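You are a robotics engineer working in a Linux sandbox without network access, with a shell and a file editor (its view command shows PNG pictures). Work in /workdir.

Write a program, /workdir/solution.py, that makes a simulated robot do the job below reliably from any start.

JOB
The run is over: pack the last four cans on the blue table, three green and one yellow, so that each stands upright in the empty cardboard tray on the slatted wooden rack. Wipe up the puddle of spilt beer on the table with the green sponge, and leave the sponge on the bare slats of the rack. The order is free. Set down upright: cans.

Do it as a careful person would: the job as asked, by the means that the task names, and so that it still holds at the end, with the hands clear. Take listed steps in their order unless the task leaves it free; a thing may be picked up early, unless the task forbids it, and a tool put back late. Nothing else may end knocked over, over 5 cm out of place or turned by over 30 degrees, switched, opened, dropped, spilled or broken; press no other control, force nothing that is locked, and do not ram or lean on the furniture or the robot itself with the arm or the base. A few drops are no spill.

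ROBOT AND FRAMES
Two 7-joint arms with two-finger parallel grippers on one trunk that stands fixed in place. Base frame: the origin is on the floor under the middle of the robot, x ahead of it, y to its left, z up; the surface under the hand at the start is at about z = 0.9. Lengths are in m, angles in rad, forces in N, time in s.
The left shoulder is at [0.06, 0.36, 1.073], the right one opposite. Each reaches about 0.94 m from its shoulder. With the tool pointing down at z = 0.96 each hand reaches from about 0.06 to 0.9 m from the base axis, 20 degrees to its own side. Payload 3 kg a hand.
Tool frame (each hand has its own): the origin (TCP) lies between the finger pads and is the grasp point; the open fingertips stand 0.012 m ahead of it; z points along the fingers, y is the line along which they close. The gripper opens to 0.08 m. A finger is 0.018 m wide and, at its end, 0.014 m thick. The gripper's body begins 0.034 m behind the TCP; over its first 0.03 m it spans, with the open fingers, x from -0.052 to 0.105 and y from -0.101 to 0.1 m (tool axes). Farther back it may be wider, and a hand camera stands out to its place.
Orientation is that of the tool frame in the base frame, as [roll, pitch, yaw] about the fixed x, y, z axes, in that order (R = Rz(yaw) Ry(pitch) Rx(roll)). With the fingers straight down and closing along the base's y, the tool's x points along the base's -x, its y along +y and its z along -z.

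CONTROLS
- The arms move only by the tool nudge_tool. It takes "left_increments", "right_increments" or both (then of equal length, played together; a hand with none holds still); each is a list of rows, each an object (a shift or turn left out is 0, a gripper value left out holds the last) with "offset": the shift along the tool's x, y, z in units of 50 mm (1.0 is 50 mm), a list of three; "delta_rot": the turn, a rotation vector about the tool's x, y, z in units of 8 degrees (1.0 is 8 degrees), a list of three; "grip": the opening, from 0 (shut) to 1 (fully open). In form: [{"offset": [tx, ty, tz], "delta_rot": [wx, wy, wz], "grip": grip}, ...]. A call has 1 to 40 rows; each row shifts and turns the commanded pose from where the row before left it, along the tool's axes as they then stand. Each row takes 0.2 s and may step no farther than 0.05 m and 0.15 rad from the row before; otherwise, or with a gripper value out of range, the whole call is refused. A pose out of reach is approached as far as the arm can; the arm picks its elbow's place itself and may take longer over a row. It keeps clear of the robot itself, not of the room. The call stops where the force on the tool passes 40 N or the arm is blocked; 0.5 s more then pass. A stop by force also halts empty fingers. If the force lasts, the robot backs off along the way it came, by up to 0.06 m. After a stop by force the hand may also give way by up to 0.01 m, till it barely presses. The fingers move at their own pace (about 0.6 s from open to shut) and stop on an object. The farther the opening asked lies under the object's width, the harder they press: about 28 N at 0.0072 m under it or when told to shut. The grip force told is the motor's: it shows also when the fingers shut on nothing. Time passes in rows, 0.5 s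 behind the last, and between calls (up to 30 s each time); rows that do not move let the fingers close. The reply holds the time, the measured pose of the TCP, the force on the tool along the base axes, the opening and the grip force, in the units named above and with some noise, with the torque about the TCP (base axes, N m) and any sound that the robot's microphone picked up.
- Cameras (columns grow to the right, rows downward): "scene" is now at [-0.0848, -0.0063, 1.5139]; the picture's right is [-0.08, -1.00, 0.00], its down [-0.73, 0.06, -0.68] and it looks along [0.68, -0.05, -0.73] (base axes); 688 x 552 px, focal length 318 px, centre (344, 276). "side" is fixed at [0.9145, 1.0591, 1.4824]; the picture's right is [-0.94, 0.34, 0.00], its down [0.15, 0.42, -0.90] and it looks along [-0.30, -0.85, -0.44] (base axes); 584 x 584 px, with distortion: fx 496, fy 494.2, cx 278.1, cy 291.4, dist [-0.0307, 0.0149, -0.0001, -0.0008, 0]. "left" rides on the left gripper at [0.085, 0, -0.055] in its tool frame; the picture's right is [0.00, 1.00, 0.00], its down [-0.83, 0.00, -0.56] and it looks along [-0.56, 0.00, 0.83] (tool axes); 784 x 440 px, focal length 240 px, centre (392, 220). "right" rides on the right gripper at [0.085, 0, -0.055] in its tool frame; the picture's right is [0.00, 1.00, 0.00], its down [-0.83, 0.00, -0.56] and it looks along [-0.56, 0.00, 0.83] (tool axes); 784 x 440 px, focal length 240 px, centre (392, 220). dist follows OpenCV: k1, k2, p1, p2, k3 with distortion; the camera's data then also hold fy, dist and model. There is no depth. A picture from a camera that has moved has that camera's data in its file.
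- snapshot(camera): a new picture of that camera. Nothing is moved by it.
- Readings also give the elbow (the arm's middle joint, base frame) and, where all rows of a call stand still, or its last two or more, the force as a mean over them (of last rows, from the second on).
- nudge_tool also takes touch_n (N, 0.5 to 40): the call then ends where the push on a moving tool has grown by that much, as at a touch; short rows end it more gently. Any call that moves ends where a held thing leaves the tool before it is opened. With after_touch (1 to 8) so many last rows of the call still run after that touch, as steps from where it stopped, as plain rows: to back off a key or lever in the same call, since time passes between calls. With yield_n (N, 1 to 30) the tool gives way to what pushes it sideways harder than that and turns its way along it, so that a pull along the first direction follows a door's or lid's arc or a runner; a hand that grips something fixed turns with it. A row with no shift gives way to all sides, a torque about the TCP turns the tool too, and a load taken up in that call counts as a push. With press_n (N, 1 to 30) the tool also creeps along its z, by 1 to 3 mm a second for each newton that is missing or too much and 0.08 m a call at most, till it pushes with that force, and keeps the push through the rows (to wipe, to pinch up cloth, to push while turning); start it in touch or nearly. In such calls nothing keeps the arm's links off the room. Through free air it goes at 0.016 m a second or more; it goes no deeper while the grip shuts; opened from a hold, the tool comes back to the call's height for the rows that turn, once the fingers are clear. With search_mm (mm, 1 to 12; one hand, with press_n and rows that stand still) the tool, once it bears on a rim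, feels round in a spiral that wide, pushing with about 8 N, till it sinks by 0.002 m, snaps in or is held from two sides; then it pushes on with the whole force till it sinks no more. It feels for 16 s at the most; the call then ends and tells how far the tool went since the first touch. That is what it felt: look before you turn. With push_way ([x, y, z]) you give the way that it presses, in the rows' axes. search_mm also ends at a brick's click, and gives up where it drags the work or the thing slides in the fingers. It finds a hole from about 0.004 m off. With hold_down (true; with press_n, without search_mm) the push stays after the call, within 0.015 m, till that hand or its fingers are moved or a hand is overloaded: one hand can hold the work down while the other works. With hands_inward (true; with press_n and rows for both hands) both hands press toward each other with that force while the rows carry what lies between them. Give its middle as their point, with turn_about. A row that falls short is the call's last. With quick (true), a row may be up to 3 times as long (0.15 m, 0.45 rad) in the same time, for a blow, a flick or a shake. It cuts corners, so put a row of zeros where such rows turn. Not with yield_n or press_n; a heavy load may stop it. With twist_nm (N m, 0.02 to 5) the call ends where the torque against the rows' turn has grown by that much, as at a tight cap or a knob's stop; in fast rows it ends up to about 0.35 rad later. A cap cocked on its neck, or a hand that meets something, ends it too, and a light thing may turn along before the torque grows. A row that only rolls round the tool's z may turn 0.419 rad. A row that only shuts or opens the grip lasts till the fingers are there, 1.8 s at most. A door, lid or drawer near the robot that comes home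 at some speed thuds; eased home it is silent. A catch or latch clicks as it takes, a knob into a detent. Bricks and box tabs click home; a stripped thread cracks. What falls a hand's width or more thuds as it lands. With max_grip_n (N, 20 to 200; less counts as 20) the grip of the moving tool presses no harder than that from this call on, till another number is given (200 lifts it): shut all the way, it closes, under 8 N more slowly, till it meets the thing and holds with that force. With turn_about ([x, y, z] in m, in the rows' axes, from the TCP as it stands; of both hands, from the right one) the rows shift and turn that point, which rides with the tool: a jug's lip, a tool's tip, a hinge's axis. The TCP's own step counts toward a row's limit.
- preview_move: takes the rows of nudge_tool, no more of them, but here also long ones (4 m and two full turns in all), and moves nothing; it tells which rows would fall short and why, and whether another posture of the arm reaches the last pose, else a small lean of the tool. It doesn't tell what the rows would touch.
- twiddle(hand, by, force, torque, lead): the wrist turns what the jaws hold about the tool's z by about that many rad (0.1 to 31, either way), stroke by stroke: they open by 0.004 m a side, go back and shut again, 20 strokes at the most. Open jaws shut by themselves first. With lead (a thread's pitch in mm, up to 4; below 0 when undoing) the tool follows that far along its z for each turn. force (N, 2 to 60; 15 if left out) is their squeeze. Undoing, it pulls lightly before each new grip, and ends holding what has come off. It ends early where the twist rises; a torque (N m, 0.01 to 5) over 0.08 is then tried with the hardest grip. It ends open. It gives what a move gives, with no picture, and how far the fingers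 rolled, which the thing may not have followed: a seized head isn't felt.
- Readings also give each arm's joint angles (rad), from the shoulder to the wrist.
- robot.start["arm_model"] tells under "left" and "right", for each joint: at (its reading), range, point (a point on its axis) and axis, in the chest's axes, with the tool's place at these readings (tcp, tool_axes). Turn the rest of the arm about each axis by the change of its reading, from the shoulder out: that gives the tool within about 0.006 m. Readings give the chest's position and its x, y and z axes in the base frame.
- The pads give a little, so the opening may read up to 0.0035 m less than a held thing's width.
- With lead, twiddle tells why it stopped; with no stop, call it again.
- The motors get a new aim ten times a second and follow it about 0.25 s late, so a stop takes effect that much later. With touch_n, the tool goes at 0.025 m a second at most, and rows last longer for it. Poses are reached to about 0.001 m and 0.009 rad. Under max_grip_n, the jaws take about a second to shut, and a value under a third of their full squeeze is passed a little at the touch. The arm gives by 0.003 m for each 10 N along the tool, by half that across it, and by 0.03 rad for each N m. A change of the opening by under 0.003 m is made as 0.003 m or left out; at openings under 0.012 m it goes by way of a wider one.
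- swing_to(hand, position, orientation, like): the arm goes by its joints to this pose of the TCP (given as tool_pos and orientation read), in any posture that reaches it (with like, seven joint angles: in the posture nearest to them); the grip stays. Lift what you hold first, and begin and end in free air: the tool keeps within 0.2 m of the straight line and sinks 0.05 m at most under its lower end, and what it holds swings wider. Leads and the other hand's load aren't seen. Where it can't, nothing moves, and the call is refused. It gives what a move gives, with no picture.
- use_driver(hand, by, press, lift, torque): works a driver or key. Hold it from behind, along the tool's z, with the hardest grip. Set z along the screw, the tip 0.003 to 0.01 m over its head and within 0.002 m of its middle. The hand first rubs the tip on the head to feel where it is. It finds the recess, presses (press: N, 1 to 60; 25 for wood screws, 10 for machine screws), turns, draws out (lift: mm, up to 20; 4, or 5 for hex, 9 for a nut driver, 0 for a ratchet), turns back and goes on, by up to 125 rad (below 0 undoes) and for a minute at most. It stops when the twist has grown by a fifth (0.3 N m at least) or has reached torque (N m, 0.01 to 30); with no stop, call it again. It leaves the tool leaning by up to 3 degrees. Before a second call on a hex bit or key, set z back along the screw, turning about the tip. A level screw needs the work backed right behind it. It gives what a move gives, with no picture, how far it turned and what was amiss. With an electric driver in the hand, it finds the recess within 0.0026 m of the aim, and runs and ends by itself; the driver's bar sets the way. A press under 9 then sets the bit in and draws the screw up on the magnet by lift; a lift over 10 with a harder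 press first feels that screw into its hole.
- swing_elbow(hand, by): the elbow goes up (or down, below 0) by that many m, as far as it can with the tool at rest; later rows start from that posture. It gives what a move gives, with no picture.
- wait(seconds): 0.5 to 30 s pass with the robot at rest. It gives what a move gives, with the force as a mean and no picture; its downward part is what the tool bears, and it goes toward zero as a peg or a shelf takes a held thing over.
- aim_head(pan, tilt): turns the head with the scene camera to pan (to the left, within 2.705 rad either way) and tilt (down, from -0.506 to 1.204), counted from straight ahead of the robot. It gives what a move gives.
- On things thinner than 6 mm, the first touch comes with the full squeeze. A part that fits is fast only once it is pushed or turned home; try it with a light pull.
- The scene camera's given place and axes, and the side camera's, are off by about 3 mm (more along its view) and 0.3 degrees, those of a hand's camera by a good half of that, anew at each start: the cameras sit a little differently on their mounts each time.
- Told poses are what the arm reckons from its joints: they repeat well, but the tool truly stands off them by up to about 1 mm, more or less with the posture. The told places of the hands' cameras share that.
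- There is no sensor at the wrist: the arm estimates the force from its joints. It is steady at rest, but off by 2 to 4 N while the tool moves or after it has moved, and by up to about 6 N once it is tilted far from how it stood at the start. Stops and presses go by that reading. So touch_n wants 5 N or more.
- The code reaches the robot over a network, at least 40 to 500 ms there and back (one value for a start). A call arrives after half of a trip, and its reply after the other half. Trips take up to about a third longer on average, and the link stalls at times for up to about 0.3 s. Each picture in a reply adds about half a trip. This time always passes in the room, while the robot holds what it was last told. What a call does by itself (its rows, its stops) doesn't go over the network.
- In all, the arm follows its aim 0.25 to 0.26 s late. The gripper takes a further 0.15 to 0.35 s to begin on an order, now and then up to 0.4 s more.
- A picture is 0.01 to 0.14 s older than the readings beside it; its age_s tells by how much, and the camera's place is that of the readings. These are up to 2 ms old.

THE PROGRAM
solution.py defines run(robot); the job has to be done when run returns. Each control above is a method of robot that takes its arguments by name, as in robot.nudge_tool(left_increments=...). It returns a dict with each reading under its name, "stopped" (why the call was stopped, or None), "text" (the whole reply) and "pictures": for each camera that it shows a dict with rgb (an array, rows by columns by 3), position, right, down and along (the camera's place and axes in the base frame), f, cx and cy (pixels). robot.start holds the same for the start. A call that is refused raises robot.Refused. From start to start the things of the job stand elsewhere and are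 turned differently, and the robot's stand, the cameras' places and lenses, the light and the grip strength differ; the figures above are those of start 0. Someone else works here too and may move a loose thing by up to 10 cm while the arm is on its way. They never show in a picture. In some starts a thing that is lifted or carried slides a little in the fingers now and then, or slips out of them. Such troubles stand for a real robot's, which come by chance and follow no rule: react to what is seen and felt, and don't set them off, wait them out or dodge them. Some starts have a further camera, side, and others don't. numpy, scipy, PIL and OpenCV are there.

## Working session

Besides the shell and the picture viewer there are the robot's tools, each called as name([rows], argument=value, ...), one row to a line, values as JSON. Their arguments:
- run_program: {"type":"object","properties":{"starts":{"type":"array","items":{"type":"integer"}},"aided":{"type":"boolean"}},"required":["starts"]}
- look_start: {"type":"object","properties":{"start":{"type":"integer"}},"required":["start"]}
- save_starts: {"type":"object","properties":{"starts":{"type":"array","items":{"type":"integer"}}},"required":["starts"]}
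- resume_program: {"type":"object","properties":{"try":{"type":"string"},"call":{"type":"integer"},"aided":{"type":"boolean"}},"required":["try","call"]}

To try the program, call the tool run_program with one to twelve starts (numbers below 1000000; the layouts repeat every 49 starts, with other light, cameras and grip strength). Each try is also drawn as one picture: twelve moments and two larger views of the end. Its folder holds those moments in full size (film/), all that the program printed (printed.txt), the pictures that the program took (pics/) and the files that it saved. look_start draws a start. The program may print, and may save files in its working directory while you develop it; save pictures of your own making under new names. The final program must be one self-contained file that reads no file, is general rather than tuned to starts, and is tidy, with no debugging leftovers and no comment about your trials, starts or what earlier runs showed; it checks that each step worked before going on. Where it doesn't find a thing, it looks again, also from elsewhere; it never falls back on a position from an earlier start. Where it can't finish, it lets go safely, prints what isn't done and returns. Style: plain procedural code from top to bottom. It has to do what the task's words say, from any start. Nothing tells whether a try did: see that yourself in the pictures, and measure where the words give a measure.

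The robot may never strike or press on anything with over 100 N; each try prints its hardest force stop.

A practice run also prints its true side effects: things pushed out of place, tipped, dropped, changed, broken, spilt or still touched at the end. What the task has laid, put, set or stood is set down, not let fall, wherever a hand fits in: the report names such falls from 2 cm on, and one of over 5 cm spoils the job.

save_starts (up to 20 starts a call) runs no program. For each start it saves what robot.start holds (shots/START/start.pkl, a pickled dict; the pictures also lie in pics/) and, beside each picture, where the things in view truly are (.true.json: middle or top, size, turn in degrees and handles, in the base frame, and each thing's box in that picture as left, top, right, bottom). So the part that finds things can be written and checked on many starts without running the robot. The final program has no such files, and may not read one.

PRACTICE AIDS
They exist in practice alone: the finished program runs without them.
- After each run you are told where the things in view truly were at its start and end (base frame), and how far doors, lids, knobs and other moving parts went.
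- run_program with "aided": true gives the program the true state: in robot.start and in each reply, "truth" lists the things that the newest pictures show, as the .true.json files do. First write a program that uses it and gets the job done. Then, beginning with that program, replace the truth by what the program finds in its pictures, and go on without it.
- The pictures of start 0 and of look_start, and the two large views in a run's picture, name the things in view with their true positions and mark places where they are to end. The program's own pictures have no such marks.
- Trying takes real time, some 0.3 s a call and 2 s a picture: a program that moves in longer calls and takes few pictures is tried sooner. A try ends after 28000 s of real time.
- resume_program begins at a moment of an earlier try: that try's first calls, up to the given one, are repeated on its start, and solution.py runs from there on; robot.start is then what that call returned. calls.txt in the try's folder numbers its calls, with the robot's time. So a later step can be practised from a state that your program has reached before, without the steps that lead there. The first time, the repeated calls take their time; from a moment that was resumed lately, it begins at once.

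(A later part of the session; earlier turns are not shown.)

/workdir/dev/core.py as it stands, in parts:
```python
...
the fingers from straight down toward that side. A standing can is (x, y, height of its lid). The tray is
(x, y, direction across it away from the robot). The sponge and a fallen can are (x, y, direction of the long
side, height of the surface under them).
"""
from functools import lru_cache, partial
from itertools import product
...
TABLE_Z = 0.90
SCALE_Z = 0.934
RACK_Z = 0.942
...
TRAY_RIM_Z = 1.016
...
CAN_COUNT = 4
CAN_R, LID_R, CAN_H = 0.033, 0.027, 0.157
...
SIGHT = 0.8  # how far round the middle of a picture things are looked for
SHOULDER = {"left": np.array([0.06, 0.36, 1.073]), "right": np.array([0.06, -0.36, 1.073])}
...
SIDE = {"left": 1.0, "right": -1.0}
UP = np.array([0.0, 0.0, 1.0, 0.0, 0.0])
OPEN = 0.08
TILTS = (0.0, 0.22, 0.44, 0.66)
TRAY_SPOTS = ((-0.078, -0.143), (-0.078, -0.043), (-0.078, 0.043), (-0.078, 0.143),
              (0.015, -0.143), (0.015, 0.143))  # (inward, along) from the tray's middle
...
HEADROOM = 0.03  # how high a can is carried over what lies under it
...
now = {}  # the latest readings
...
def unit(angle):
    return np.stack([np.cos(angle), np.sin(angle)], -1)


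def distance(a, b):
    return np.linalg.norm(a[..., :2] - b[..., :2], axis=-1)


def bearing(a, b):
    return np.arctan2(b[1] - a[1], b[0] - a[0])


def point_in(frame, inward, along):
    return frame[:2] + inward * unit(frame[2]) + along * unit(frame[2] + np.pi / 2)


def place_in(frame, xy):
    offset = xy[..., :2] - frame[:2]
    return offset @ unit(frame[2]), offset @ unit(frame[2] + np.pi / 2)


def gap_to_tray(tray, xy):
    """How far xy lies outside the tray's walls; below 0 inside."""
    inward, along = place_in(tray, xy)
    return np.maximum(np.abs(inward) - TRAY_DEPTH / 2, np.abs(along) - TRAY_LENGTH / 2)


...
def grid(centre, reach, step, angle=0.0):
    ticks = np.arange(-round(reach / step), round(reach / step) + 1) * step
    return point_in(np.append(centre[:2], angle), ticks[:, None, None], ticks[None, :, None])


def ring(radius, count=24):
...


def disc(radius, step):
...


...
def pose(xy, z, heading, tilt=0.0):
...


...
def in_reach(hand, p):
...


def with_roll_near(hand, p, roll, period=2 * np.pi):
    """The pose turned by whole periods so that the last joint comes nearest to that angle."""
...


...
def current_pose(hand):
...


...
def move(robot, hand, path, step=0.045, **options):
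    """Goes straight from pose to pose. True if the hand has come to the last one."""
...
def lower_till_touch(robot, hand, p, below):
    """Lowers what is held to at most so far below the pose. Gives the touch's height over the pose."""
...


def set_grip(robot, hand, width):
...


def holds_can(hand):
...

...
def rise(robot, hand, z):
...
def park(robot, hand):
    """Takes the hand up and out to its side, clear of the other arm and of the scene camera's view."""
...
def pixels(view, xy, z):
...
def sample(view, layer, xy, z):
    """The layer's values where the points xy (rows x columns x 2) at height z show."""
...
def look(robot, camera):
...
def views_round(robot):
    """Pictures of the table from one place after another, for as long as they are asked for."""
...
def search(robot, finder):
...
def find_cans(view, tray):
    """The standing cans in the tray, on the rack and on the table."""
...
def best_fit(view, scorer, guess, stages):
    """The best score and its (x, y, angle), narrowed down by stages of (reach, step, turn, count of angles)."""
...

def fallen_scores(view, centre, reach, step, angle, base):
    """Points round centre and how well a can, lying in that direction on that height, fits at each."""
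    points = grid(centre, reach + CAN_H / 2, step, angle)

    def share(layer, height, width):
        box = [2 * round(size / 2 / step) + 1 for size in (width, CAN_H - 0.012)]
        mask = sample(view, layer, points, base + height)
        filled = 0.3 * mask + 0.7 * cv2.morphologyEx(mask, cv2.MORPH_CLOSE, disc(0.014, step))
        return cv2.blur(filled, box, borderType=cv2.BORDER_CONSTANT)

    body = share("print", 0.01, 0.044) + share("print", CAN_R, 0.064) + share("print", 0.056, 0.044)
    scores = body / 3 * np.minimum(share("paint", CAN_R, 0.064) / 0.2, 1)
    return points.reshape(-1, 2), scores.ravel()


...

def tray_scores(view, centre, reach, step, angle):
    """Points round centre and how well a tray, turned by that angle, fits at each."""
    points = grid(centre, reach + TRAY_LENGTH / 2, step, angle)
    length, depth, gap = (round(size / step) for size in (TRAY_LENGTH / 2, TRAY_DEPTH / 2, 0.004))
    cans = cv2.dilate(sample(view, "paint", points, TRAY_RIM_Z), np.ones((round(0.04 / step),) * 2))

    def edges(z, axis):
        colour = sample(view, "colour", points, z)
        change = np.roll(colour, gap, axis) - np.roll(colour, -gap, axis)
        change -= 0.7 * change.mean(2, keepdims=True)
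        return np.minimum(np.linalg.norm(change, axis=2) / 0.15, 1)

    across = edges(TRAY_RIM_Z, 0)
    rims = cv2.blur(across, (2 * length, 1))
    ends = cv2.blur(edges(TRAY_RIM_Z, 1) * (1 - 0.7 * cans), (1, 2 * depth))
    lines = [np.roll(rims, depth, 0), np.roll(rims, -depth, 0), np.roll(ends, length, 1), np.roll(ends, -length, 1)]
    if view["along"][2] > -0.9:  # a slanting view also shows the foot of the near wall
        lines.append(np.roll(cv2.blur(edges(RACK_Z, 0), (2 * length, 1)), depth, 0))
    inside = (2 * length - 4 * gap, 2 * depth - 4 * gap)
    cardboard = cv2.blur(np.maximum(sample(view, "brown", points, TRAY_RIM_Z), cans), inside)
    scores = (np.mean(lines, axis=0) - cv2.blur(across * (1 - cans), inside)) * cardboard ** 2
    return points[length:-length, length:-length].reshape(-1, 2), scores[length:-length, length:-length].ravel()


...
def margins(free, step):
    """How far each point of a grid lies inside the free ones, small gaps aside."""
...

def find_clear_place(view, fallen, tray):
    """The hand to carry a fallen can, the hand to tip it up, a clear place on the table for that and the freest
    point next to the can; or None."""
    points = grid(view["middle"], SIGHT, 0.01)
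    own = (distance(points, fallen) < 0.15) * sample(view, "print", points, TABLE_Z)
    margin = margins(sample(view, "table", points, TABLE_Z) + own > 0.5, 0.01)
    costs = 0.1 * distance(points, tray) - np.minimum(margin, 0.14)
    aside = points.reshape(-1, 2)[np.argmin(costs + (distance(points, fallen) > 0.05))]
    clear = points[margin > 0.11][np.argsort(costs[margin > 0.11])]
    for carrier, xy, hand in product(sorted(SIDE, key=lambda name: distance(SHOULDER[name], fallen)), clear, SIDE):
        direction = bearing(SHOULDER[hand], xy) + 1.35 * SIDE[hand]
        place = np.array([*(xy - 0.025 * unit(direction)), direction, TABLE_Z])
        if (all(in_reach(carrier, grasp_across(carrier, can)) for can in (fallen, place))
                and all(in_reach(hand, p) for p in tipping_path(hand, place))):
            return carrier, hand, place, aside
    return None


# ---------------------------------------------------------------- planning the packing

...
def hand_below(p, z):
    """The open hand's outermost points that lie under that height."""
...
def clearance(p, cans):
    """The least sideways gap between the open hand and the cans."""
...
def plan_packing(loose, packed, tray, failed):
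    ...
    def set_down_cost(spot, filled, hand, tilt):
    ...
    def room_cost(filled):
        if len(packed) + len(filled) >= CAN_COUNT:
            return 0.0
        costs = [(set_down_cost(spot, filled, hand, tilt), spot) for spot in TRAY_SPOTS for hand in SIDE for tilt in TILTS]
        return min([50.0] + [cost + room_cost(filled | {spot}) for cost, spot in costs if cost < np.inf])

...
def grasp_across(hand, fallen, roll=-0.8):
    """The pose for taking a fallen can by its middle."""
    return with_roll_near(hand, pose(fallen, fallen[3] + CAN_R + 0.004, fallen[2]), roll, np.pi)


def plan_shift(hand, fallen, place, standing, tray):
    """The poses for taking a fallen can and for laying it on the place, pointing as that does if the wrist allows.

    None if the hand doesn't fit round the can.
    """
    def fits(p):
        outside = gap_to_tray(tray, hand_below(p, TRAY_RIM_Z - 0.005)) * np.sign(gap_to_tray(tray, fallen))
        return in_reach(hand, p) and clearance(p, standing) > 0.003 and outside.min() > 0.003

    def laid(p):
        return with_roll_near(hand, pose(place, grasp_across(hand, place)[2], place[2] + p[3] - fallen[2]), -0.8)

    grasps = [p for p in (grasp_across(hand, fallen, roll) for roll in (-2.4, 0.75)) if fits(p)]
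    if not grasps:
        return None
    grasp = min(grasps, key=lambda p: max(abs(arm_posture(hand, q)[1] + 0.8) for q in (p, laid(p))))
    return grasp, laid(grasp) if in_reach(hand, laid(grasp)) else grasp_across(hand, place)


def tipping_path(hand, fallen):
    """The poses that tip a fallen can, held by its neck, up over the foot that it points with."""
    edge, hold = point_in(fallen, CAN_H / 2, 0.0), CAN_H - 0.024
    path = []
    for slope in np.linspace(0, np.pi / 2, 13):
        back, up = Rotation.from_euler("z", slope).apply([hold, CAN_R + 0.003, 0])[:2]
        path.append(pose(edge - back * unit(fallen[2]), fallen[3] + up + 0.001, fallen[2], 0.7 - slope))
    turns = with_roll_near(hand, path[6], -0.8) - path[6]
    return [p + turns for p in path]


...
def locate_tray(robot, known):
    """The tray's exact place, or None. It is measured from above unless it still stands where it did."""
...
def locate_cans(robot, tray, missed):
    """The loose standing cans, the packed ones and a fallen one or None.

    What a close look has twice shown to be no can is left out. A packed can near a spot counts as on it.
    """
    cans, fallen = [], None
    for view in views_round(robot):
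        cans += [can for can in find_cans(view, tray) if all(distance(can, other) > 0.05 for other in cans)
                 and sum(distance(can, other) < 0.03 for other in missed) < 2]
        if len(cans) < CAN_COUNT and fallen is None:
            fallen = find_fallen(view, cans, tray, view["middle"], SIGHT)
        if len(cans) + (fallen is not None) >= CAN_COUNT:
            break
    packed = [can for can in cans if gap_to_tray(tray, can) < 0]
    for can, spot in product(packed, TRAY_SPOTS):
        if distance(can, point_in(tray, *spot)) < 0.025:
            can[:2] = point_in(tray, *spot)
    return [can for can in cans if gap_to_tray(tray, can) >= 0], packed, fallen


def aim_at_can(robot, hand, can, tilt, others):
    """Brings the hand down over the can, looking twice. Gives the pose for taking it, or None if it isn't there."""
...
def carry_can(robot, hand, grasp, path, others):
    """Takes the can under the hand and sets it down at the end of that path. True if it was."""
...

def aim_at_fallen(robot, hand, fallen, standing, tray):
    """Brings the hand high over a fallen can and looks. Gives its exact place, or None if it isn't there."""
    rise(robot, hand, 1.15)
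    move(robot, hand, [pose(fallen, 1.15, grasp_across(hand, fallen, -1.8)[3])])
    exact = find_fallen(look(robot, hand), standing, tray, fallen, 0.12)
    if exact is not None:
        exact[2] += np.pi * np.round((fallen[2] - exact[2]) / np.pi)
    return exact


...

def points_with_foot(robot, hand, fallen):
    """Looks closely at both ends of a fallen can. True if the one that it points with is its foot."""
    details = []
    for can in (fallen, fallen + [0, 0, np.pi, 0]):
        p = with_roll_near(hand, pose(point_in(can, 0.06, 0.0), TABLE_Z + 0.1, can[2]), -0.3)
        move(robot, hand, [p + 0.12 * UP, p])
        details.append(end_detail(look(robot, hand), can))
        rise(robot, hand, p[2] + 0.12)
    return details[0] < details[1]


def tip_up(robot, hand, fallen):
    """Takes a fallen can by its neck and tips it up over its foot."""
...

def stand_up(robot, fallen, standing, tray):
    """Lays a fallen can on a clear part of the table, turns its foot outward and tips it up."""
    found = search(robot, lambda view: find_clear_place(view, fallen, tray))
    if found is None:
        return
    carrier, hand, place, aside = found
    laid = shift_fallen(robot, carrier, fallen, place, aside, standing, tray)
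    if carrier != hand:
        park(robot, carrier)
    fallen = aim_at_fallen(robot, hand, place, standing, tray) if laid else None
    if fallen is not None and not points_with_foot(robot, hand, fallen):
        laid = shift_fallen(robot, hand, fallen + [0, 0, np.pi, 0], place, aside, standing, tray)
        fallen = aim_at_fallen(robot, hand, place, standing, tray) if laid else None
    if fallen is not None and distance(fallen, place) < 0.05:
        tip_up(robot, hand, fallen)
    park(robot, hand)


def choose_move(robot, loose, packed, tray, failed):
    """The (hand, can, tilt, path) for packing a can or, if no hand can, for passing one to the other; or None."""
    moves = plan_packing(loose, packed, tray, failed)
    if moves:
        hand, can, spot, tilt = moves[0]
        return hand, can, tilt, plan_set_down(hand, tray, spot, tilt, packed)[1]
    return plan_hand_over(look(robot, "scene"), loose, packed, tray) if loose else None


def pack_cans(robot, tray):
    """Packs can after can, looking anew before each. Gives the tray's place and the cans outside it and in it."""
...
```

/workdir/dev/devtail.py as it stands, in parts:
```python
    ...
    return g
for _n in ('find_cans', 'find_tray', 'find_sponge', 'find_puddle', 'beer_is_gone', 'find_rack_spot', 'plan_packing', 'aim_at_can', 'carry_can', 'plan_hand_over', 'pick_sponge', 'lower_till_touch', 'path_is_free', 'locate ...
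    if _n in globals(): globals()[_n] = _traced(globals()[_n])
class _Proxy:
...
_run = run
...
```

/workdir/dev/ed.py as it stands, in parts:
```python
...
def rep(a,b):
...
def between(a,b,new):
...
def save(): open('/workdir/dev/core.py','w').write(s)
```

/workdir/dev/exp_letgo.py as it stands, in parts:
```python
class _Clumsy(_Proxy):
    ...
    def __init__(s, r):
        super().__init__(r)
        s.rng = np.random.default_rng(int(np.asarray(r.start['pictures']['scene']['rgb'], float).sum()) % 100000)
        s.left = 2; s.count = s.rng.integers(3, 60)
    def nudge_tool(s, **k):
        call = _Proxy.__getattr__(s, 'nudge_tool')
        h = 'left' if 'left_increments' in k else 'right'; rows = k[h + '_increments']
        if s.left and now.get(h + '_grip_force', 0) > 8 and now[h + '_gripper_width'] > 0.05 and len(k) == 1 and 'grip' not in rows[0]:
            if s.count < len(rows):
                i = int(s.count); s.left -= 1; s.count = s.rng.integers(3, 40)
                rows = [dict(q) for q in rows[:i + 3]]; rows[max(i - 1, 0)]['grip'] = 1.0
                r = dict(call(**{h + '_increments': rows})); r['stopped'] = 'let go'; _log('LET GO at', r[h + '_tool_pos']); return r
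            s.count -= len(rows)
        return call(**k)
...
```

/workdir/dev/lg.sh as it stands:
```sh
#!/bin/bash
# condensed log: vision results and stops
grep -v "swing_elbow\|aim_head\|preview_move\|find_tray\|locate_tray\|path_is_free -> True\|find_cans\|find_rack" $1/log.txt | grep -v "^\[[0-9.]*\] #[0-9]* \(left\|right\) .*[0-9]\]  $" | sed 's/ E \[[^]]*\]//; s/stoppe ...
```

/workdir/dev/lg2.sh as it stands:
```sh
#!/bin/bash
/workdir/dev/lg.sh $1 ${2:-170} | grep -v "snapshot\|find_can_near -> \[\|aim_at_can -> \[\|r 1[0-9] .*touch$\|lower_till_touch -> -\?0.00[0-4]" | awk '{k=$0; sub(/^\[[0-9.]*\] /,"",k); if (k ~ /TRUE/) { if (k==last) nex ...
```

```bash
cd /workdir/dev; cp core.py core_v4.py; cat ed.py; cat > /tmp/e1.py <<'E'
from ed import *
rep('''(x, y, direction across it away from the robot). The sponge and a fallen can are (x, y, direction of the long
side, height of the surface under them).''','''(x, y, direction across it away from the robot). A fallen can is (x, y, direction in which it points). The sponge
is (x, y, direction of its long side, height of the surface under it).''')

between('def fallen_scores(', 'def tray_scores(', '''def fallen_scores(view, centre, reach, step, angle):
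    """Points round centre and how well a can, lying on the table in that direction, fits at each."""
    points = grid(centre, reach + CAN_H / 2, step, angle)

    def share(layer, height, width):
        box = [2 * round(size / 2 / step) + 1 for size in (width, CAN_H - 0.012)]
        mask = sample(view, layer, points, TABLE_Z + height)
        filled = 0.3 * mask + 0.7 * cv2.morphologyEx(mask, cv2.MORPH_CLOSE, disc(0.014, step))
        return cv2.blur(filled, box, borderType=cv2.BORDER_CONSTANT)

    body = share("print", 0.01, 0.044) + share("print", CAN_R, 0.064) + share("print", 0.056, 0.044)
    scores = body / 3 * np.minimum(share("paint", CAN_R, 0.064) / 0.2, 1)
    return points.reshape(-1, 2), scores.ravel()


def find_fallen(view, standing, centre, reach):
    """A can that lies within that reach of centre, or None."""
    view = {**view, "print": view["print"].copy()}
    for can in standing:
        rings = [pixels(view, can[:2] + ring(CAN_R + 0.005), z) for z in (can[2] - CAN_H, can[2])]
        cv2.fillConvexPoly(view["print"], cv2.convexHull(np.vstack(rings).astype(np.int32)), 0)
    stages = (reach, 0.006, 1.5, 16), (0.02, 0.002, 0.2, 17)
    score, can = best_fit(view, fallen_scores, np.append(centre[:2], 0.0), stages)
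    return can if score > 0.62 else None


def end_detail(view, can):
    """How sharp the corners are on the end that a fallen can points with: a lid has a tab, a foot is smooth."""
    face = grid(np.array([0.0, TABLE_Z + CAN_R + 0.003]), 0.018, 0.001)
    light = sample(view, "colour", point_in(can, CAN_H / 2 - 0.003, face[..., :1]), face[..., 1]).mean(2)
    return cv2.cornerMinEigenVal(light - cv2.GaussianBlur(light, (0, 0), 2.0), 15)[7:-7, 7:-7].max()


''')
rep('from functools import lru_cache, partial','from functools import lru_cache')

between('def find_clear_place(', '# ---------------------------------------------------------------- planning the packing', '''def find_clear_place(view, fallen, tray):
    """The hand to carry a fallen can, the hand to tip it up and a clear place on the table for that; or None."""
    points = grid(view["middle"], SIGHT, 0.01)
    own = (distance(points, fallen) < 0.15) * sample(view, "print", points, TABLE_Z)
    margin = margins(sample(view, "table", points, TABLE_Z) + own > 0.5, 0.01)
    costs = 0.1 * distance(points, tray) - np.minimum(margin, 0.14)
    clear = points[margin > 0.11][np.argsort(costs[margin > 0.11])]
    for carrier, xy, hand in product(sorted(SIDE, key=lambda name: distance(SHOULDER[name], fallen)), clear, SIDE):
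        direction = bearing(SHOULDER[hand], xy) + 1.35 * SIDE[hand]
        place = np.append(xy - 0.025 * unit(direction), direction)
        if (all(in_reach(carrier, grasp_across(carrier, can)) for can in (fallen, place))
                and all(in_reach(hand, p) for p in tipping_path(hand, place))):
            return carrier, hand, place
    return None


''')
rep('''        costs = [(set_down_cost(spot, filled, hand, tilt), spot) for spot in TRAY_SPOTS for hand in SIDE for tilt in TILTS]
''','''        costs = [(set_down_cost(spot, filled, *way), spot) for spot in TRAY_SPOTS for way in product(SIDE, TILTS)]
''')
rep('pose(fallen, fallen[3] + CAN_R + 0.004, fallen[2])','pose(fallen, TABLE_Z + CAN_R + 0.004, fallen[2])')
rep('def plan_shift(hand, fallen, place, standing, tray):','def plan_shift(view, hand, fallen, place, standing, tray):')
rep('''        outside = gap_to_tray(tray, hand_below(p, TRAY_RIM_Z - 0.005)) * np.sign(gap_to_tray(tray, fallen))
        return in_reach(hand, p) and clearance(p, standing) > 0.003 and outside.min() > 0.003
''','''        over_rack = sample(view, "brown", hand_below(p, RACK_Z)[None, :, :2], RACK_Z).mean() > 0.1
        gap = min(clearance(p, standing), gap_to_tray(tray, hand_below(p, TRAY_RIM_Z)).min())
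        return in_reach(hand, p) and gap > 0.003 and not over_rack
''')
rep('fallen[3] + up + 0.001','TABLE_Z + up + 0.001')
rep('fallen = find_fallen(view, cans, tray, view["middle"], SIGHT)\n','''fallen = find_fallen(view, cans, view["middle"], SIGHT)
            if fallen is not None and any(distance(fallen, other) < 0.05 for other in missed):
                fallen = None
''')

between('def aim_at_fallen(', 'def points_with_foot(', '''def aim_at_fallen(robot, hand, fallen, standing):
    """Brings the hand high over a fallen can. Gives the can's exact place, or None, and the picture of it."""
    rise(robot, hand, 1.15)
    for _ in range(3):
        move(robot, hand, [pose(fallen, 1.15, grasp_across(hand, fallen, -1.8)[3])])
        view = look(robot, hand)
        expected, fallen = fallen, find_fallen(view, standing, fallen, 0.12)
        if fallen is None:
            break
        fallen[2] += np.pi * np.round((expected[2] - fallen[2]) / np.pi)
        if distance(fallen, expected) < 0.025:
            break
    return fallen, view


def take_fallen(robot, hand, grasp):
    """Comes down round a fallen can, which may lie on something, and grips it. True if it is held."""
    if not (move(robot, hand, [pose(grasp, 1.15, grasp[3])])
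            and move(robot, hand, [grasp + 0.09 * UP], step=0.02, touch_n=8)):
        return False
    move(robot, hand, [grasp], step=0.005, touch_n=8)
    if current_pose(hand)[2] - grasp[2] > 0.033:
        return False
    set_grip(robot, hand, 2 * CAN_R - 0.005)
    round_it = now[hand + "_gripper_width"] > 2 * CAN_R - 0.0025
    set_grip(robot, hand, 0.0 if round_it else OPEN)
    return holds_can(hand)


def roll_fallen(robot, hand, fallen, aside, standing):
    """Rolls a fallen can a little way toward that point, under the fingertips."""
    direction = fallen[2] + np.copysign(np.pi / 2, place_in(fallen, aside)[1])
    xy, z = fallen[:2] - 0.02 * unit(direction), TABLE_Z + 2 * CAN_R + 0.011
    for heading, tilt in ((direction, -0.3), (direction + np.pi, 0.3)):
        start = with_roll_near(hand, pose(xy, z, heading, tilt), -0.8)
        if in_reach(hand, start) and clearance(start, standing) > 0.003:
            rise(robot, hand, 1.15)
            if move(robot, hand, [pose(start, 1.15, *start[3:]), start + 0.06 * UP]):
                z += lower_till_touch(robot, hand, start, 0.008)
                if now["stopped"] and z - start[2] < 0.04:
                    move(robot, hand, [pose(xy + 0.08 * unit(direction), z, *start[3:])], step=0.008, press_n=5)
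            return


def shift_fallen(robot, hand, fallen, place, standing, tray):
    """Lays a fallen can on the place, rolling it clear first if it can't be taken. True if it was laid there."""
    for rolls_left in range(3, -1, -1):
        fallen, view = aim_at_fallen(robot, hand, fallen, standing)
        if fallen is None or gap_to_tray(tray, fallen) < 0:
            return False
        grasp, end = plan_shift(view, hand, fallen, place, standing, tray) or (None, None)
        if grasp is not None and take_fallen(robot, hand, grasp):
            break
        if not rolls_left:
            return False
        inward, along = place_in(tray, place)
        mid_table = point_in(tray, inward, 0.1 * along + 0.9 * place_in(tray, fallen)[1])
        roll_fallen(robot, hand, fallen, mid_table, standing)
    z = current_pose(hand)[2] + 0.015
    if distance(fallen, place) > 0.03:
        z = max(z, SCALE_Z + CAN_R + HEADROOM)
    way = [pose(grasp, z, grasp[3]), pose(end, z, grasp[3]), pose(end, z, end[3])]
    arrived = move(robot, hand, way, step=0.03)
    if holds_can(hand):
        lower_till_touch(robot, hand, pose(current_pose(hand), end[2], current_pose(hand)[3]), 0.008)
    set_grip(robot, hand, OPEN)
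    return arrived


''')
rep('for can in (fallen, fallen + [0, 0, np.pi, 0]):','for can in (fallen, fallen + [0, 0, np.pi]):')
between('def stand_up(', 'def choose_move(', '''def stand_up(robot, fallen, standing, tray):
    """Lays a fallen can on a clear part of the table, turns its foot outward and tips it up.

    False if the can could not be taken from where it lay.
    """
    found = search(robot, lambda view: find_clear_place(view, fallen, tray))
    if found is None:
        return False
    carrier, hand, place = found
    start = fallen
    laid = shift_fallen(robot, carrier, fallen, place, standing, tray)
    if carrier != hand:
        park(robot, carrier)
    fallen = aim_at_fallen(robot, hand, place, standing)[0] if laid else None
    if fallen is not None and not points_with_foot(robot, hand, fallen):
        turned = shift_fallen(robot, hand, fallen + [0, 0, np.pi], place, standing, tray)
        fallen = aim_at_fallen(robot, hand, place, standing)[0] if turned else None
    if fallen is not None and distance(fallen, place) < 0.05:
        tip_up(robot, hand, fallen)
    park(robot, hand)
    return laid


''')
rep('    start = fallen\n','')
save()
E
python /tmp/e1.py; grep -n "def pack_cans" -A32 core.py
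```

```text
s=open('/workdir/dev/core.py').read()
def rep(a,b):
    global s
    assert s.count(a)==1,(a,s.count(a))
    s=s.replace(a,b)
def between(a,b,new):
    global s
    assert s.count(a)==1,(a,s.count(a))
    i=s.index(a); j=s.index(b,i); s=s[:i]+new+s[j:]
def save(): open('/workdir/dev/core.py','w').write(s)
854:def pack_cans(robot, tray):
855-    """Packs can after can, looking anew before each. Gives the tray's place and the cans outside it and in it."""
856-    failed, missed = [], []
857-    for tries_left in range(5 * CAN_COUNT, -1, -1):
858-        loose, packed, fallen = locate_cans(robot, tray, missed)
859-        if len(packed) >= CAN_COUNT or not tries_left or (not loose and fallen is None):
860-            return tray, loose, packed
861-        chosen = choose_move(robot, loose, packed, tray, failed)
862-        if chosen is not None:
863-            hand, can, tilt, path = chosen
864-            others = [other for other in loose if other is not can] + packed
865-            if fallen is not None:
866-                others += [np.append(point_in(fallen, way, 0.0), fallen[3] + 2 * CAN_R) for way in (-0.06, 0, 0.06)]
867-            grasp = aim_at_can(robot, hand, can, tilt, others)
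868-            if grasp is None:
869-                missed.append(can)
870-            if grasp is None or not carry_can(robot, hand, grasp, path, others):
871-                failed.append(chosen)
872-            park(robot, hand)
873-        elif fallen is not None:
874-            stand_up(robot, fallen, packed + loose, tray)
875-            missed = []
876-        else:
877-            missed += loose
878-        seen = locate_tray(robot, tray)
879-        tray = tray if seen is None else seen
880-
881-
882-# ---------------------------------------------------------------- the sponge
883-
884-def pick_sponge(robot, hand, sponge, roll):
885-    """Takes the sponge across its width and lifts it. Gives its exact place, or None with the hand empty."""
886-    def grasp_at(place):Traceback (most recent call last):
  File "/tmp/e1.py", line 1, in <module>
    from ed import *
ModuleNotFoundError: No module named 'ed'
```

```bash
cd /workdir/dev; python - <<'E'
s=open('/tmp/e1.py').read()
s=s.replace('''rep('fallen = find_fallen(view, cans, tray, view["middle"], SIGHT)\\n',\'\'\'fallen = find_fallen(view, cans, view["middle"], SIGHT)
            if fallen is not None and any(distance(fallen, other) < 0.05 for other in missed):
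                fallen = None
\'\'\')''','')
s=s.replace('save()','''between('def locate_cans(', '    packed = [can for can in cans if gap', \'\'\'def ruled_out(can, misses):
    return sum(distance(can, other) < 0.04 for other in misses) >= 2


def locate_cans(robot, tray, missed, stuck):
    """The loose standing cans, the packed ones and a fallen one or None.

    What has twice been missed at a close look, or could twice not be taken up, is left out. A packed can near a
    spot counts as on it.
    """
    cans, fallen = [], None
    for view in views_round(robot):
        cans += [can for can in find_cans(view, tray)
                 if all(distance(can, other) > 0.05 for other in cans) and not ruled_out(can, missed)]
        if len(cans) < CAN_COUNT and fallen is None and len(stuck) < 4:
            seen = find_fallen(view, cans, view["middle"], SIGHT)
            fallen = None if seen is None or ruled_out(seen, stuck) else seen
        if len(cans) + (fallen is not None) >= CAN_COUNT:
            break
\'\'\')
between('def pack_cans(', '# ---------------------------------------------------------------- the sponge', \'\'\'def pack_cans(robot, tray):
    """Packs can after can, looking anew before each. Gives the tray's place and the cans outside it and in it."""
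    failed, missed, stuck = [], [], []
    for tries_left in range(5 * CAN_COUNT, -1, -1):
        loose, packed, fallen = locate_cans(robot, tray, missed, stuck)
        if len(packed) >= CAN_COUNT or not tries_left or (not loose and fallen is None):
            return tray, loose, packed
        chosen = choose_move(robot, loose, packed, tray, failed)
        carried = False
        if chosen is not None:
            hand, can, tilt, path = chosen
            others = [other for other in loose if other is not can] + packed
            if fallen is not None:
                others += [np.append(point_in(fallen, way, 0.0), TABLE_Z + 2 * CAN_R) for way in (-0.06, 0, 0.06)]
            grasp = aim_at_can(robot, hand, can, tilt, others)
            carried = grasp is not None and carry_can(robot, hand, grasp, path, others)
            park(robot, hand)
            if grasp is None:
                missed.append(can)
            if not carried:
                failed.append(chosen)
        elif fallen is None:
            missed += loose
        elif stand_up(robot, fallen, packed + loose, tray):
            missed = []
        else:
            stuck.append(fallen)
        seen = locate_tray(robot, tray if carried else None)  # a falling can may have shifted the tray
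        tray = tray if seen is None else seen


\'\'\')
save()''')
open('/workdir/dev/e1.py','w').write(s)
E
python e1.py && rm e1.py; grep -n "fallen\[3\]\|can\[3\]\|place\[3\]\|partial\|aside" core.py; awk 'length>120{print FILENAME": "FNR": "length}' core.py; python -c "import core"; sed -i "s/'roll_fallen', /'roll_fallen', 'take_fallen', /" devtail.py; cat /workdir/runs/020_start120/calls.txt | sed -n 105,118p
```

```text
487:    """How far each point of a grid lies inside the free ones, small gaps aside."""
782:def roll_fallen(robot, hand, fallen, aside, standing):
784:    direction = fallen[2] + np.copysign(np.pi / 2, place_in(fallen, aside)[1])
913:        return with_roll_near(hand, pose(place, place[3] + SPONGE_HOLD, place[2]), roll, np.pi)
105 209.3 s nudge_tool
106 211.8 s nudge_tool
107 215.6 s nudge_tool
108 216.7 s swing_elbow
109 217.0 s snapshot
110 217.8 s snapshot
111 218.9 s snapshot
112 223.5 s nudge_tool
113 223.8 s snapshot
114 228.2 s nudge_tool
115 230.8 s nudge_tool
116 232.2 s nudge_tool
117 234.0 s nudge_tool
118 236.6 s nudge_tool
```

```bash
cd /workdir/dev; cat > exp_resume.py <<'E'

def run(robot):
    robot = _Proxy(robot); now.update(robot.start)
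    robot.start = {**robot.start, 'pictures': {c: robot.snapshot(camera=c)['pictures'][c] for c in ('scene', 'left', 'right')}}
    _run(robot)
E
cat core.py devtail.py exp_resume.py > ../solution.py
```

```text
(no output)
```

resume_program(try="020_start120", call=108, aided=true)

```text
start 120: the program ran to its end; ended at 758 s after 235 calls; force stops 0; side effects: none; picture: runs/021_start120/film.png
truly, at the start (base frame, m): dark ale can middle [0.379, -0.037, 0.978], turned -148.0 degrees; empty tray top [0.812, -0.021, 0.945], turned -89.0 degrees; dark ale can middle [0.386, -0.179, 0.978], turned 5.0 degrees; dark ale can middle [0.398, -0.25, 0.978], turned 38.0 degrees; pilsner can middle [0.528, 0.132, 0.978], turned 143.0 degrees; sponge middle [0.397, 0.299, 0.916]; slatted rack top [0.88, 0.195, 0.942], turned -90.0 degrees; can tab middle [0.522, 0.123, 1.054], turned to -0.0 degrees (shut 0.0, open 85.0); can tab middle [0.39, -0.256, 1.054], turned to -0.0 degrees (shut 0.0, open 85.0); can tab middle [0.378, -0.171, 1.054], turned to -0.0 degrees (shut 0.0, open 85.0); can tab middle [0.387, -0.03, 1.054], turned to -0.0 degrees (shut 0.0, open 85.0); scale power key middle [0.576, -0.146, 0.924], slid to -0.0 (shut 0.0, open 0.002); scale zero key middle [0.63, -0.098, 0.924], slid to -0.0 (shut 0.0, open 0.002); digital scale middle [0.566, -0.08, 0.917], turned 41.0 degrees; empty tray middle [0.812, -0.021, 0.979], turned -89.0 degrees
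truly, at the end (base frame, m): dark ale can middle [0.729, 0.118, 1.023], turned -145.0 degrees; empty tray top [0.83, -0.026, 0.945], turned -89.0 degrees; dark ale can middle [0.83, -0.165, 1.023], turned 70.0 degrees; dark ale can middle [0.736, -0.168, 1.023], turned 45.0 degrees; pilsner can middle [0.753, -0.054, 1.023], turned -167.0 degrees; sponge middle [0.752, 0.44, 0.958]; slatted rack top [0.88, 0.195, 0.942], turned -90.0 degrees; near outfeed clamp knob middle [0.302, -0.69, 1.007], turned to 0.0 degrees (shut 0.0, open 180.0); far outfeed clamp knob middle [0.498, -0.69, 1.007], turned to 0.0 degrees (shut 0.0, open 180.0); air regulator knob middle [0.439, -0.894, 1.236], turned to 0.0 degrees (shut -135.0, open 135.0)
truly, parts that move: can tab turns from 0 (shut) to 85 (open) degrees: -0 at the start, -0 to -0 on the way, -0 at the end; can tab turns from 0 (shut) to 85 (open) degrees: -0 at the start, -0 to -0 on the way, -0 at the end; can tab turns from 0 (shut) to 85 (open) degrees: -0 at the start, -0 to -0 on the way, -0 at the end; can tab turns from 0 (shut) to 85 (open) degrees: -0 at the start, -0 to -0 on the way, -0 at the end; scale power key slides from 0 (shut) to 2 (open) mm: -0 at the start, -0 to -0 on the way, -0 at the end; scale zero key slides from 0 (shut) to 2 (open) mm: -0 at the start, -0 to -0 on the way, -0 at the end; near outfeed clamp knob turns from 0 (shut) to 180 (open) degrees: 0 at the start, 0 to 0 on the way, 0 at the end; far outfeed clamp knob turns from 0 (shut) to 180 (open) degrees: 0 at the start, 0 to 0 on the way, 0 at the end
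Done: the cans stand in the tray, the table is dry and the sponge lies on the slats.
```

```bash
cd /workdir; dev/lg2.sh runs/021_start120 | head -70
```

```text
[216.7]    TRUE Y [0.617, 0.018, 0.946] tilt 79 dir -1.45
[234.1] find_fallen -> [0.6336, 0.0089, -1.075]
[234.1] plan_packing -> ()
[234.1] find_clear_place -> (left, left, [0.4747, 0.4617, 1.6476])
[239.4] find_fallen -> [0.6139, 0.02, -1.3]
[239.4] plan_shift -> None
[246.0] #19 left 13 {'touch_n': 5} [0.6331, 0.0254, 0.9993] F [-1.0, -0.2, 0.7] w 0.08 0.1 STOP r 3 (left hand): touch
[247.5] lower_till_touch -> 0.0223
[250.3] roll_fallen -> None
[255.5]    TRUE Y [0.617, 0.02, 0.943] tilt 81 dir -1.38
[255.5] find_fallen -> [0.6139, 0.02, -1.375]
[255.5] plan_shift -> None
[262.2] #26 left 12 {'touch_n': 5} [0.634, 0.0246, 0.9973] F [0.7, -0.4, 2.0] w 0.08 0.2 STOP r 3 (left hand): touch
[263.6] lower_till_touch -> 0.0203
[266.6] roll_fallen -> None
[271.6]    TRUE Y [0.611, 0.027, 0.941] tilt 83 dir -1.17
[271.6] find_fallen -> [0.6168, 0.0312, -1.225]
[271.6] plan_shift -> None
[278.6] #33 left 11 {'touch_n': 5} [0.6361, 0.0374, 0.986] F [-0.4, -0.5, 0.2] w 0.08 0.0 STOP r 6 (left hand): touch
[280.8] lower_till_touch -> 0.0090
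[283.8] roll_fallen -> None
[289.0]    TRUE Y [0.595, 0.025, 0.933] tilt 90 dir -1.01
[289.0] find_fallen -> [0.5995, 0.0274, -1.0]
[289.0] plan_shift -> None
[289.0] shift_fallen -> False
[296.4] stand_up -> False
[308.9] find_fallen -> None
[308.9] find_fallen -> [0.6193, -0.0011, -1.05]
[308.9] plan_packing -> ()
[308.9] find_clear_place -> (left, left, [0.4747, 0.4617, 1.6476])
[315.7] find_fallen -> [0.5994, 0.0292, -1.05]
[318.0] find_fallen -> [0.6001, 0.0273, -1.05]
[318.0] plan_shift -> None
[331.2] roll_fallen -> None
[336.6]    TRUE Y [0.567, 0.02, 0.933] tilt 90 dir 2.44
[336.6] find_fallen -> [0.5668, 0.0188, -0.725]
[342.2] find_fallen -> [0.567, 0.0161, -0.675]
[342.2] plan_shift -> ([0.567, 0.0161, 0.937, 2.4666, 0.0], [0.4747, 0.4617, 0.937, 4.7892, 0.0])
[361.4] take_fallen -> True
[361.4] #67 left 35  [0.4765, 0.4613, 0.9979] F [-0.1, -1.3, -0.6] w 0.0151 0.1 STOP r 20 (left hand): the held thing left the tool
[367.8] shift_fallen -> False
[373.5] stand_up -> False
[373.5]    TRUE Y [0.585, 0.604, 0.933] tilt 90 dir 2.44
[384.7] find_fallen -> [0.5883, 0.5948, -0.675]
[384.7] plan_packing -> ()
[384.7] find_clear_place -> (left, left, [0.4845, 0.4616, 1.6409])
[388.5] find_fallen -> [0.5847, 0.6031, -0.725]
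[388.5] plan_shift -> ([0.5847, 0.6031, 0.937, 2.4166, 0.0], [0.4845, 0.4616, 0.937, 4.7825, 0.0])
[403.8] take_fallen -> True
[403.8] #86 left 26  [0.4842, 0.4617, 0.997] F [0.0, 0.1, 0.4] w 0.0559 0.0 STOP r 26 (left hand): the held thing left the tool
[412.0] shift_fallen -> False
[420.9] stand_up -> False
[420.9]    TRUE Y [0.483, 0.456, 0.933] tilt 90 dir 4.64
[433.5] find_fallen -> None
[433.5] find_fallen -> [0.4859, 0.4561, 1.5]
[433.5] plan_packing -> ()
[433.5] find_clear_place -> (left, left, [0.4611, 0.583, 1.9106])
[438.4] find_fallen -> [0.4861, 0.4581, 1.5]
[438.4] plan_shift -> ([0.4861, 0.4581, 0.937, 1.5, 0.0], [0.4611, 0.583, 0.937, 1.9106, 0.0])
[454.4] take_fallen -> True
[464.6] shift_fallen -> True
[468.1]    TRUE Y [0.457, 0.58, 0.933] tilt 90 dir -1.22
[468.1] find_fallen -> [0.4611, 0.583, -1.2]
[470.5] end_detail -> 0.0070
[479.1] end_detail -> 0.0003
[481.4] points_with_foot -> False
[487.8] find_fallen -> [0.4611, 0.583, -1.175]
[487.8] plan_shift -> ([0.4611, 0.583, 0.937, 1.9666, 0.0], [0.4611, 0.583, 0.937, 5.0522, 0.0])
[502.9] take_fallen -> True
[511.1] shift_fallen -> False
```

```bash
cd /workdir; sed -n '/^\[502\./,/^\[520\./p' runs/021_start120/log.txt | sed 's/ E \[[^]]*\]//; s/stopped in row/r/; s/the force on the tool changed.*/touch/' | cut -c1-200 | head -12; dev/lg2.sh runs/021_start120 | tail -n +71 | head -50; sed -n '/^\[239\./,/^\[256\./p' runs/021_start120/log.txt | sed 's/ E \[[^]]*\]//; s/stopped in row/r/; s/the force on the tool changed.*/touch/' | grep "#"| cut -c1-200 | head -12
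```

```text
[502.9] take_fallen -> True
[502.9] #127 left 25  [0.4632, 0.584, 0.9697] F [-2.5, -1.4, 31.0] w 0.0429 17.3  
[509.0] #128 left 1  [0.4654, 0.5854, 0.9777] F [-0.7, -1.4, 0.1] w 0.0796 0.1  
[511.1] shift_fallen -> False
[511.1] #129 left 7  [0.4664, 0.5853, 1.1699] F [-0.5, -0.4, -0.8] w 0.0796 0.2  
[513.3] #130 left 25  [0.374, 0.5372, 1.2997] F [0.5, -0.5, -0.5] w 0.0796 0.1  
[519.1] #131 swing_elbow ([-0.053, 0.3679, 1.3791], [-0.049, -0.3668, 1.3809], None)
[520.7] stand_up -> True
[520.7] stand_up -> True
[520.7]    TRUE Y [0.464, 0.591, 0.933] tilt 90 dir 1.9
[533.4] find_fallen -> [0.4629, 0.5891, -1.275]
[533.4] plan_packing -> ()
[533.4] find_clear_place -> (left, left, [0.4845, 0.4616, 1.6409])
[536.7] find_fallen -> [0.4629, 0.5891, -1.275]
[536.7] plan_shift -> ([0.4629, 0.5891, 0.937, 5.0082, 0.0], [0.4845, 0.4616, 0.937, 1.6409, 0.0])
[556.0] take_fallen -> True
[570.6] shift_fallen -> True
[574.0]    TRUE Y [0.485, 0.46, 0.933] tilt 90 dir -1.5
[574.0] find_fallen -> [0.4905, 0.4621, -1.45]
[576.5] end_detail -> 0.0060
[584.8] end_detail -> 0.0003
[587.0] points_with_foot -> False
[593.6] find_fallen -> [0.4905, 0.4621, -1.475]
[593.6] plan_shift -> ([0.4905, 0.4621, 0.937, 1.6666, 0.0], [0.4845, 0.4616, 0.937, 4.7825, 0.0])
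[608.8] take_fallen -> True
[615.6] #169 left 9 {'touch_n': 5} [0.4854, 0.4621, 0.9389] F [1.2, 0.2, -2.8] w 0.065 34.8 STOP r 8 (left hand): touch
[619.5] shift_fallen -> True
[627.3]    TRUE Y [0.485, 0.464, 0.933] tilt 90 dir 1.64
[627.3] find_fallen -> [0.4825, 0.4615, -1.525]
[641.8] #179 left 5 {'touch_n': 5} [0.4778, 0.5755, 1.0363] F [-1.2, -1.0, -4.2] w 0.0651 35.6 STOP r 2 (left hand): touch
[644.6] tip_up -> None
[650.0] stand_up -> True
[662.6] plan_packing -> ((left, [0.4802, 0.5556, 1.057], (-0.0780, -0.0430), 0.4400))
[693.1] carry_can -> True
[711.8] find_puddle -> (<974 pts [0.419 0.078]>, <1336 pts [0.422 0.083]>)
[711.8] find_sponge -> [0.3931, 0.2894, 0.5071, 0.9]
[728.2] pick_sponge -> [0.3986, 0.2992, 0.4795, 0.9]
[757.0] find_sponge -> [0.7402, 0.427, 0.04, 0.942]
[757.0] beer_is_gone -> True
[239.4] #16 snapshot left
[239.4] #17 left 13  [0.6332, 0.0256, 1.0379] F [-0.3, -1.2, 0.5] w 0.08 0.1  
[243.4] #18 left 9 {'touch_n': 8} [0.6328, 0.0257, 1.0007] F [0.1, 2.2, 6.6] w 0.0796 0.0  
[246.0] #19 left 13 {'touch_n': 5} [0.6331, 0.0254, 0.9993] F [-1.0, -0.2, 0.7] w 0.08 0.1 STOP r 3 (left hand): touch
[247.5] #20 left 10 {'press_n': 5} [0.5604, 0.0057, 0.9842] F [0.9, -0.3, 0.5] w 0.08 0.0  
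[250.3] #21 left 6  [0.5603, 0.0053, 1.1502] F [0.3, 0.6, -0.3] w 0.08 0.0  
[252.3] #22 left 12  [0.6141, 0.0204, 1.1511] F [-0.7, -0.5, 1.0] w 0.08 0.0  
[255.5] #23 snapshot left
[255.5] #24 left 14  [0.6328, 0.0241, 1.0366] F [-0.2, -1.5, 2.1] w 0.08 0.0  
[259.8] #25 left 8 {'touch_n': 8} [0.6341, 0.0247, 0.9974] F [0.7, -1.4, 4.0] w 0.08 0.1  
[262.2] #26 left 12 {'touch_n': 5} [0.634, 0.0246, 0.9973] F [0.7, -0.4, 2.0] w 0.08 0.2 STOP r 3 (left hand): touch
[263.6] #27 left 11 {'press_n': 5} [0.5547, 0.0072, 1.0024] F [1.4, -0.7, 4.8] w 0.08 0.1  
```

```bash
cd /workdir/dev; python - <<'E'
from ed import *
rep(' and fallen is None and len(stuck) < 4:',' and fallen is None:')
save()
E
sed -i "s/and len(k) == 1 and 'grip' not in rows\[0\]:/and len(k) == 1 and 'grip' not in rows[0] and 1.0 < now[h + '_tool_pos'][2] < 1.06:/; s/s.count = s.rng.integers(3, 60)/s.count = s.rng.integers(3, 25)/; s/s.count = s.rng.integers(3, 40)/s.count = s.rng.integers(3, 25)/" exp_letgo.py; cat core.py devtail.py exp_letgo.py > ../solution.py
```

```text
(no output)
```

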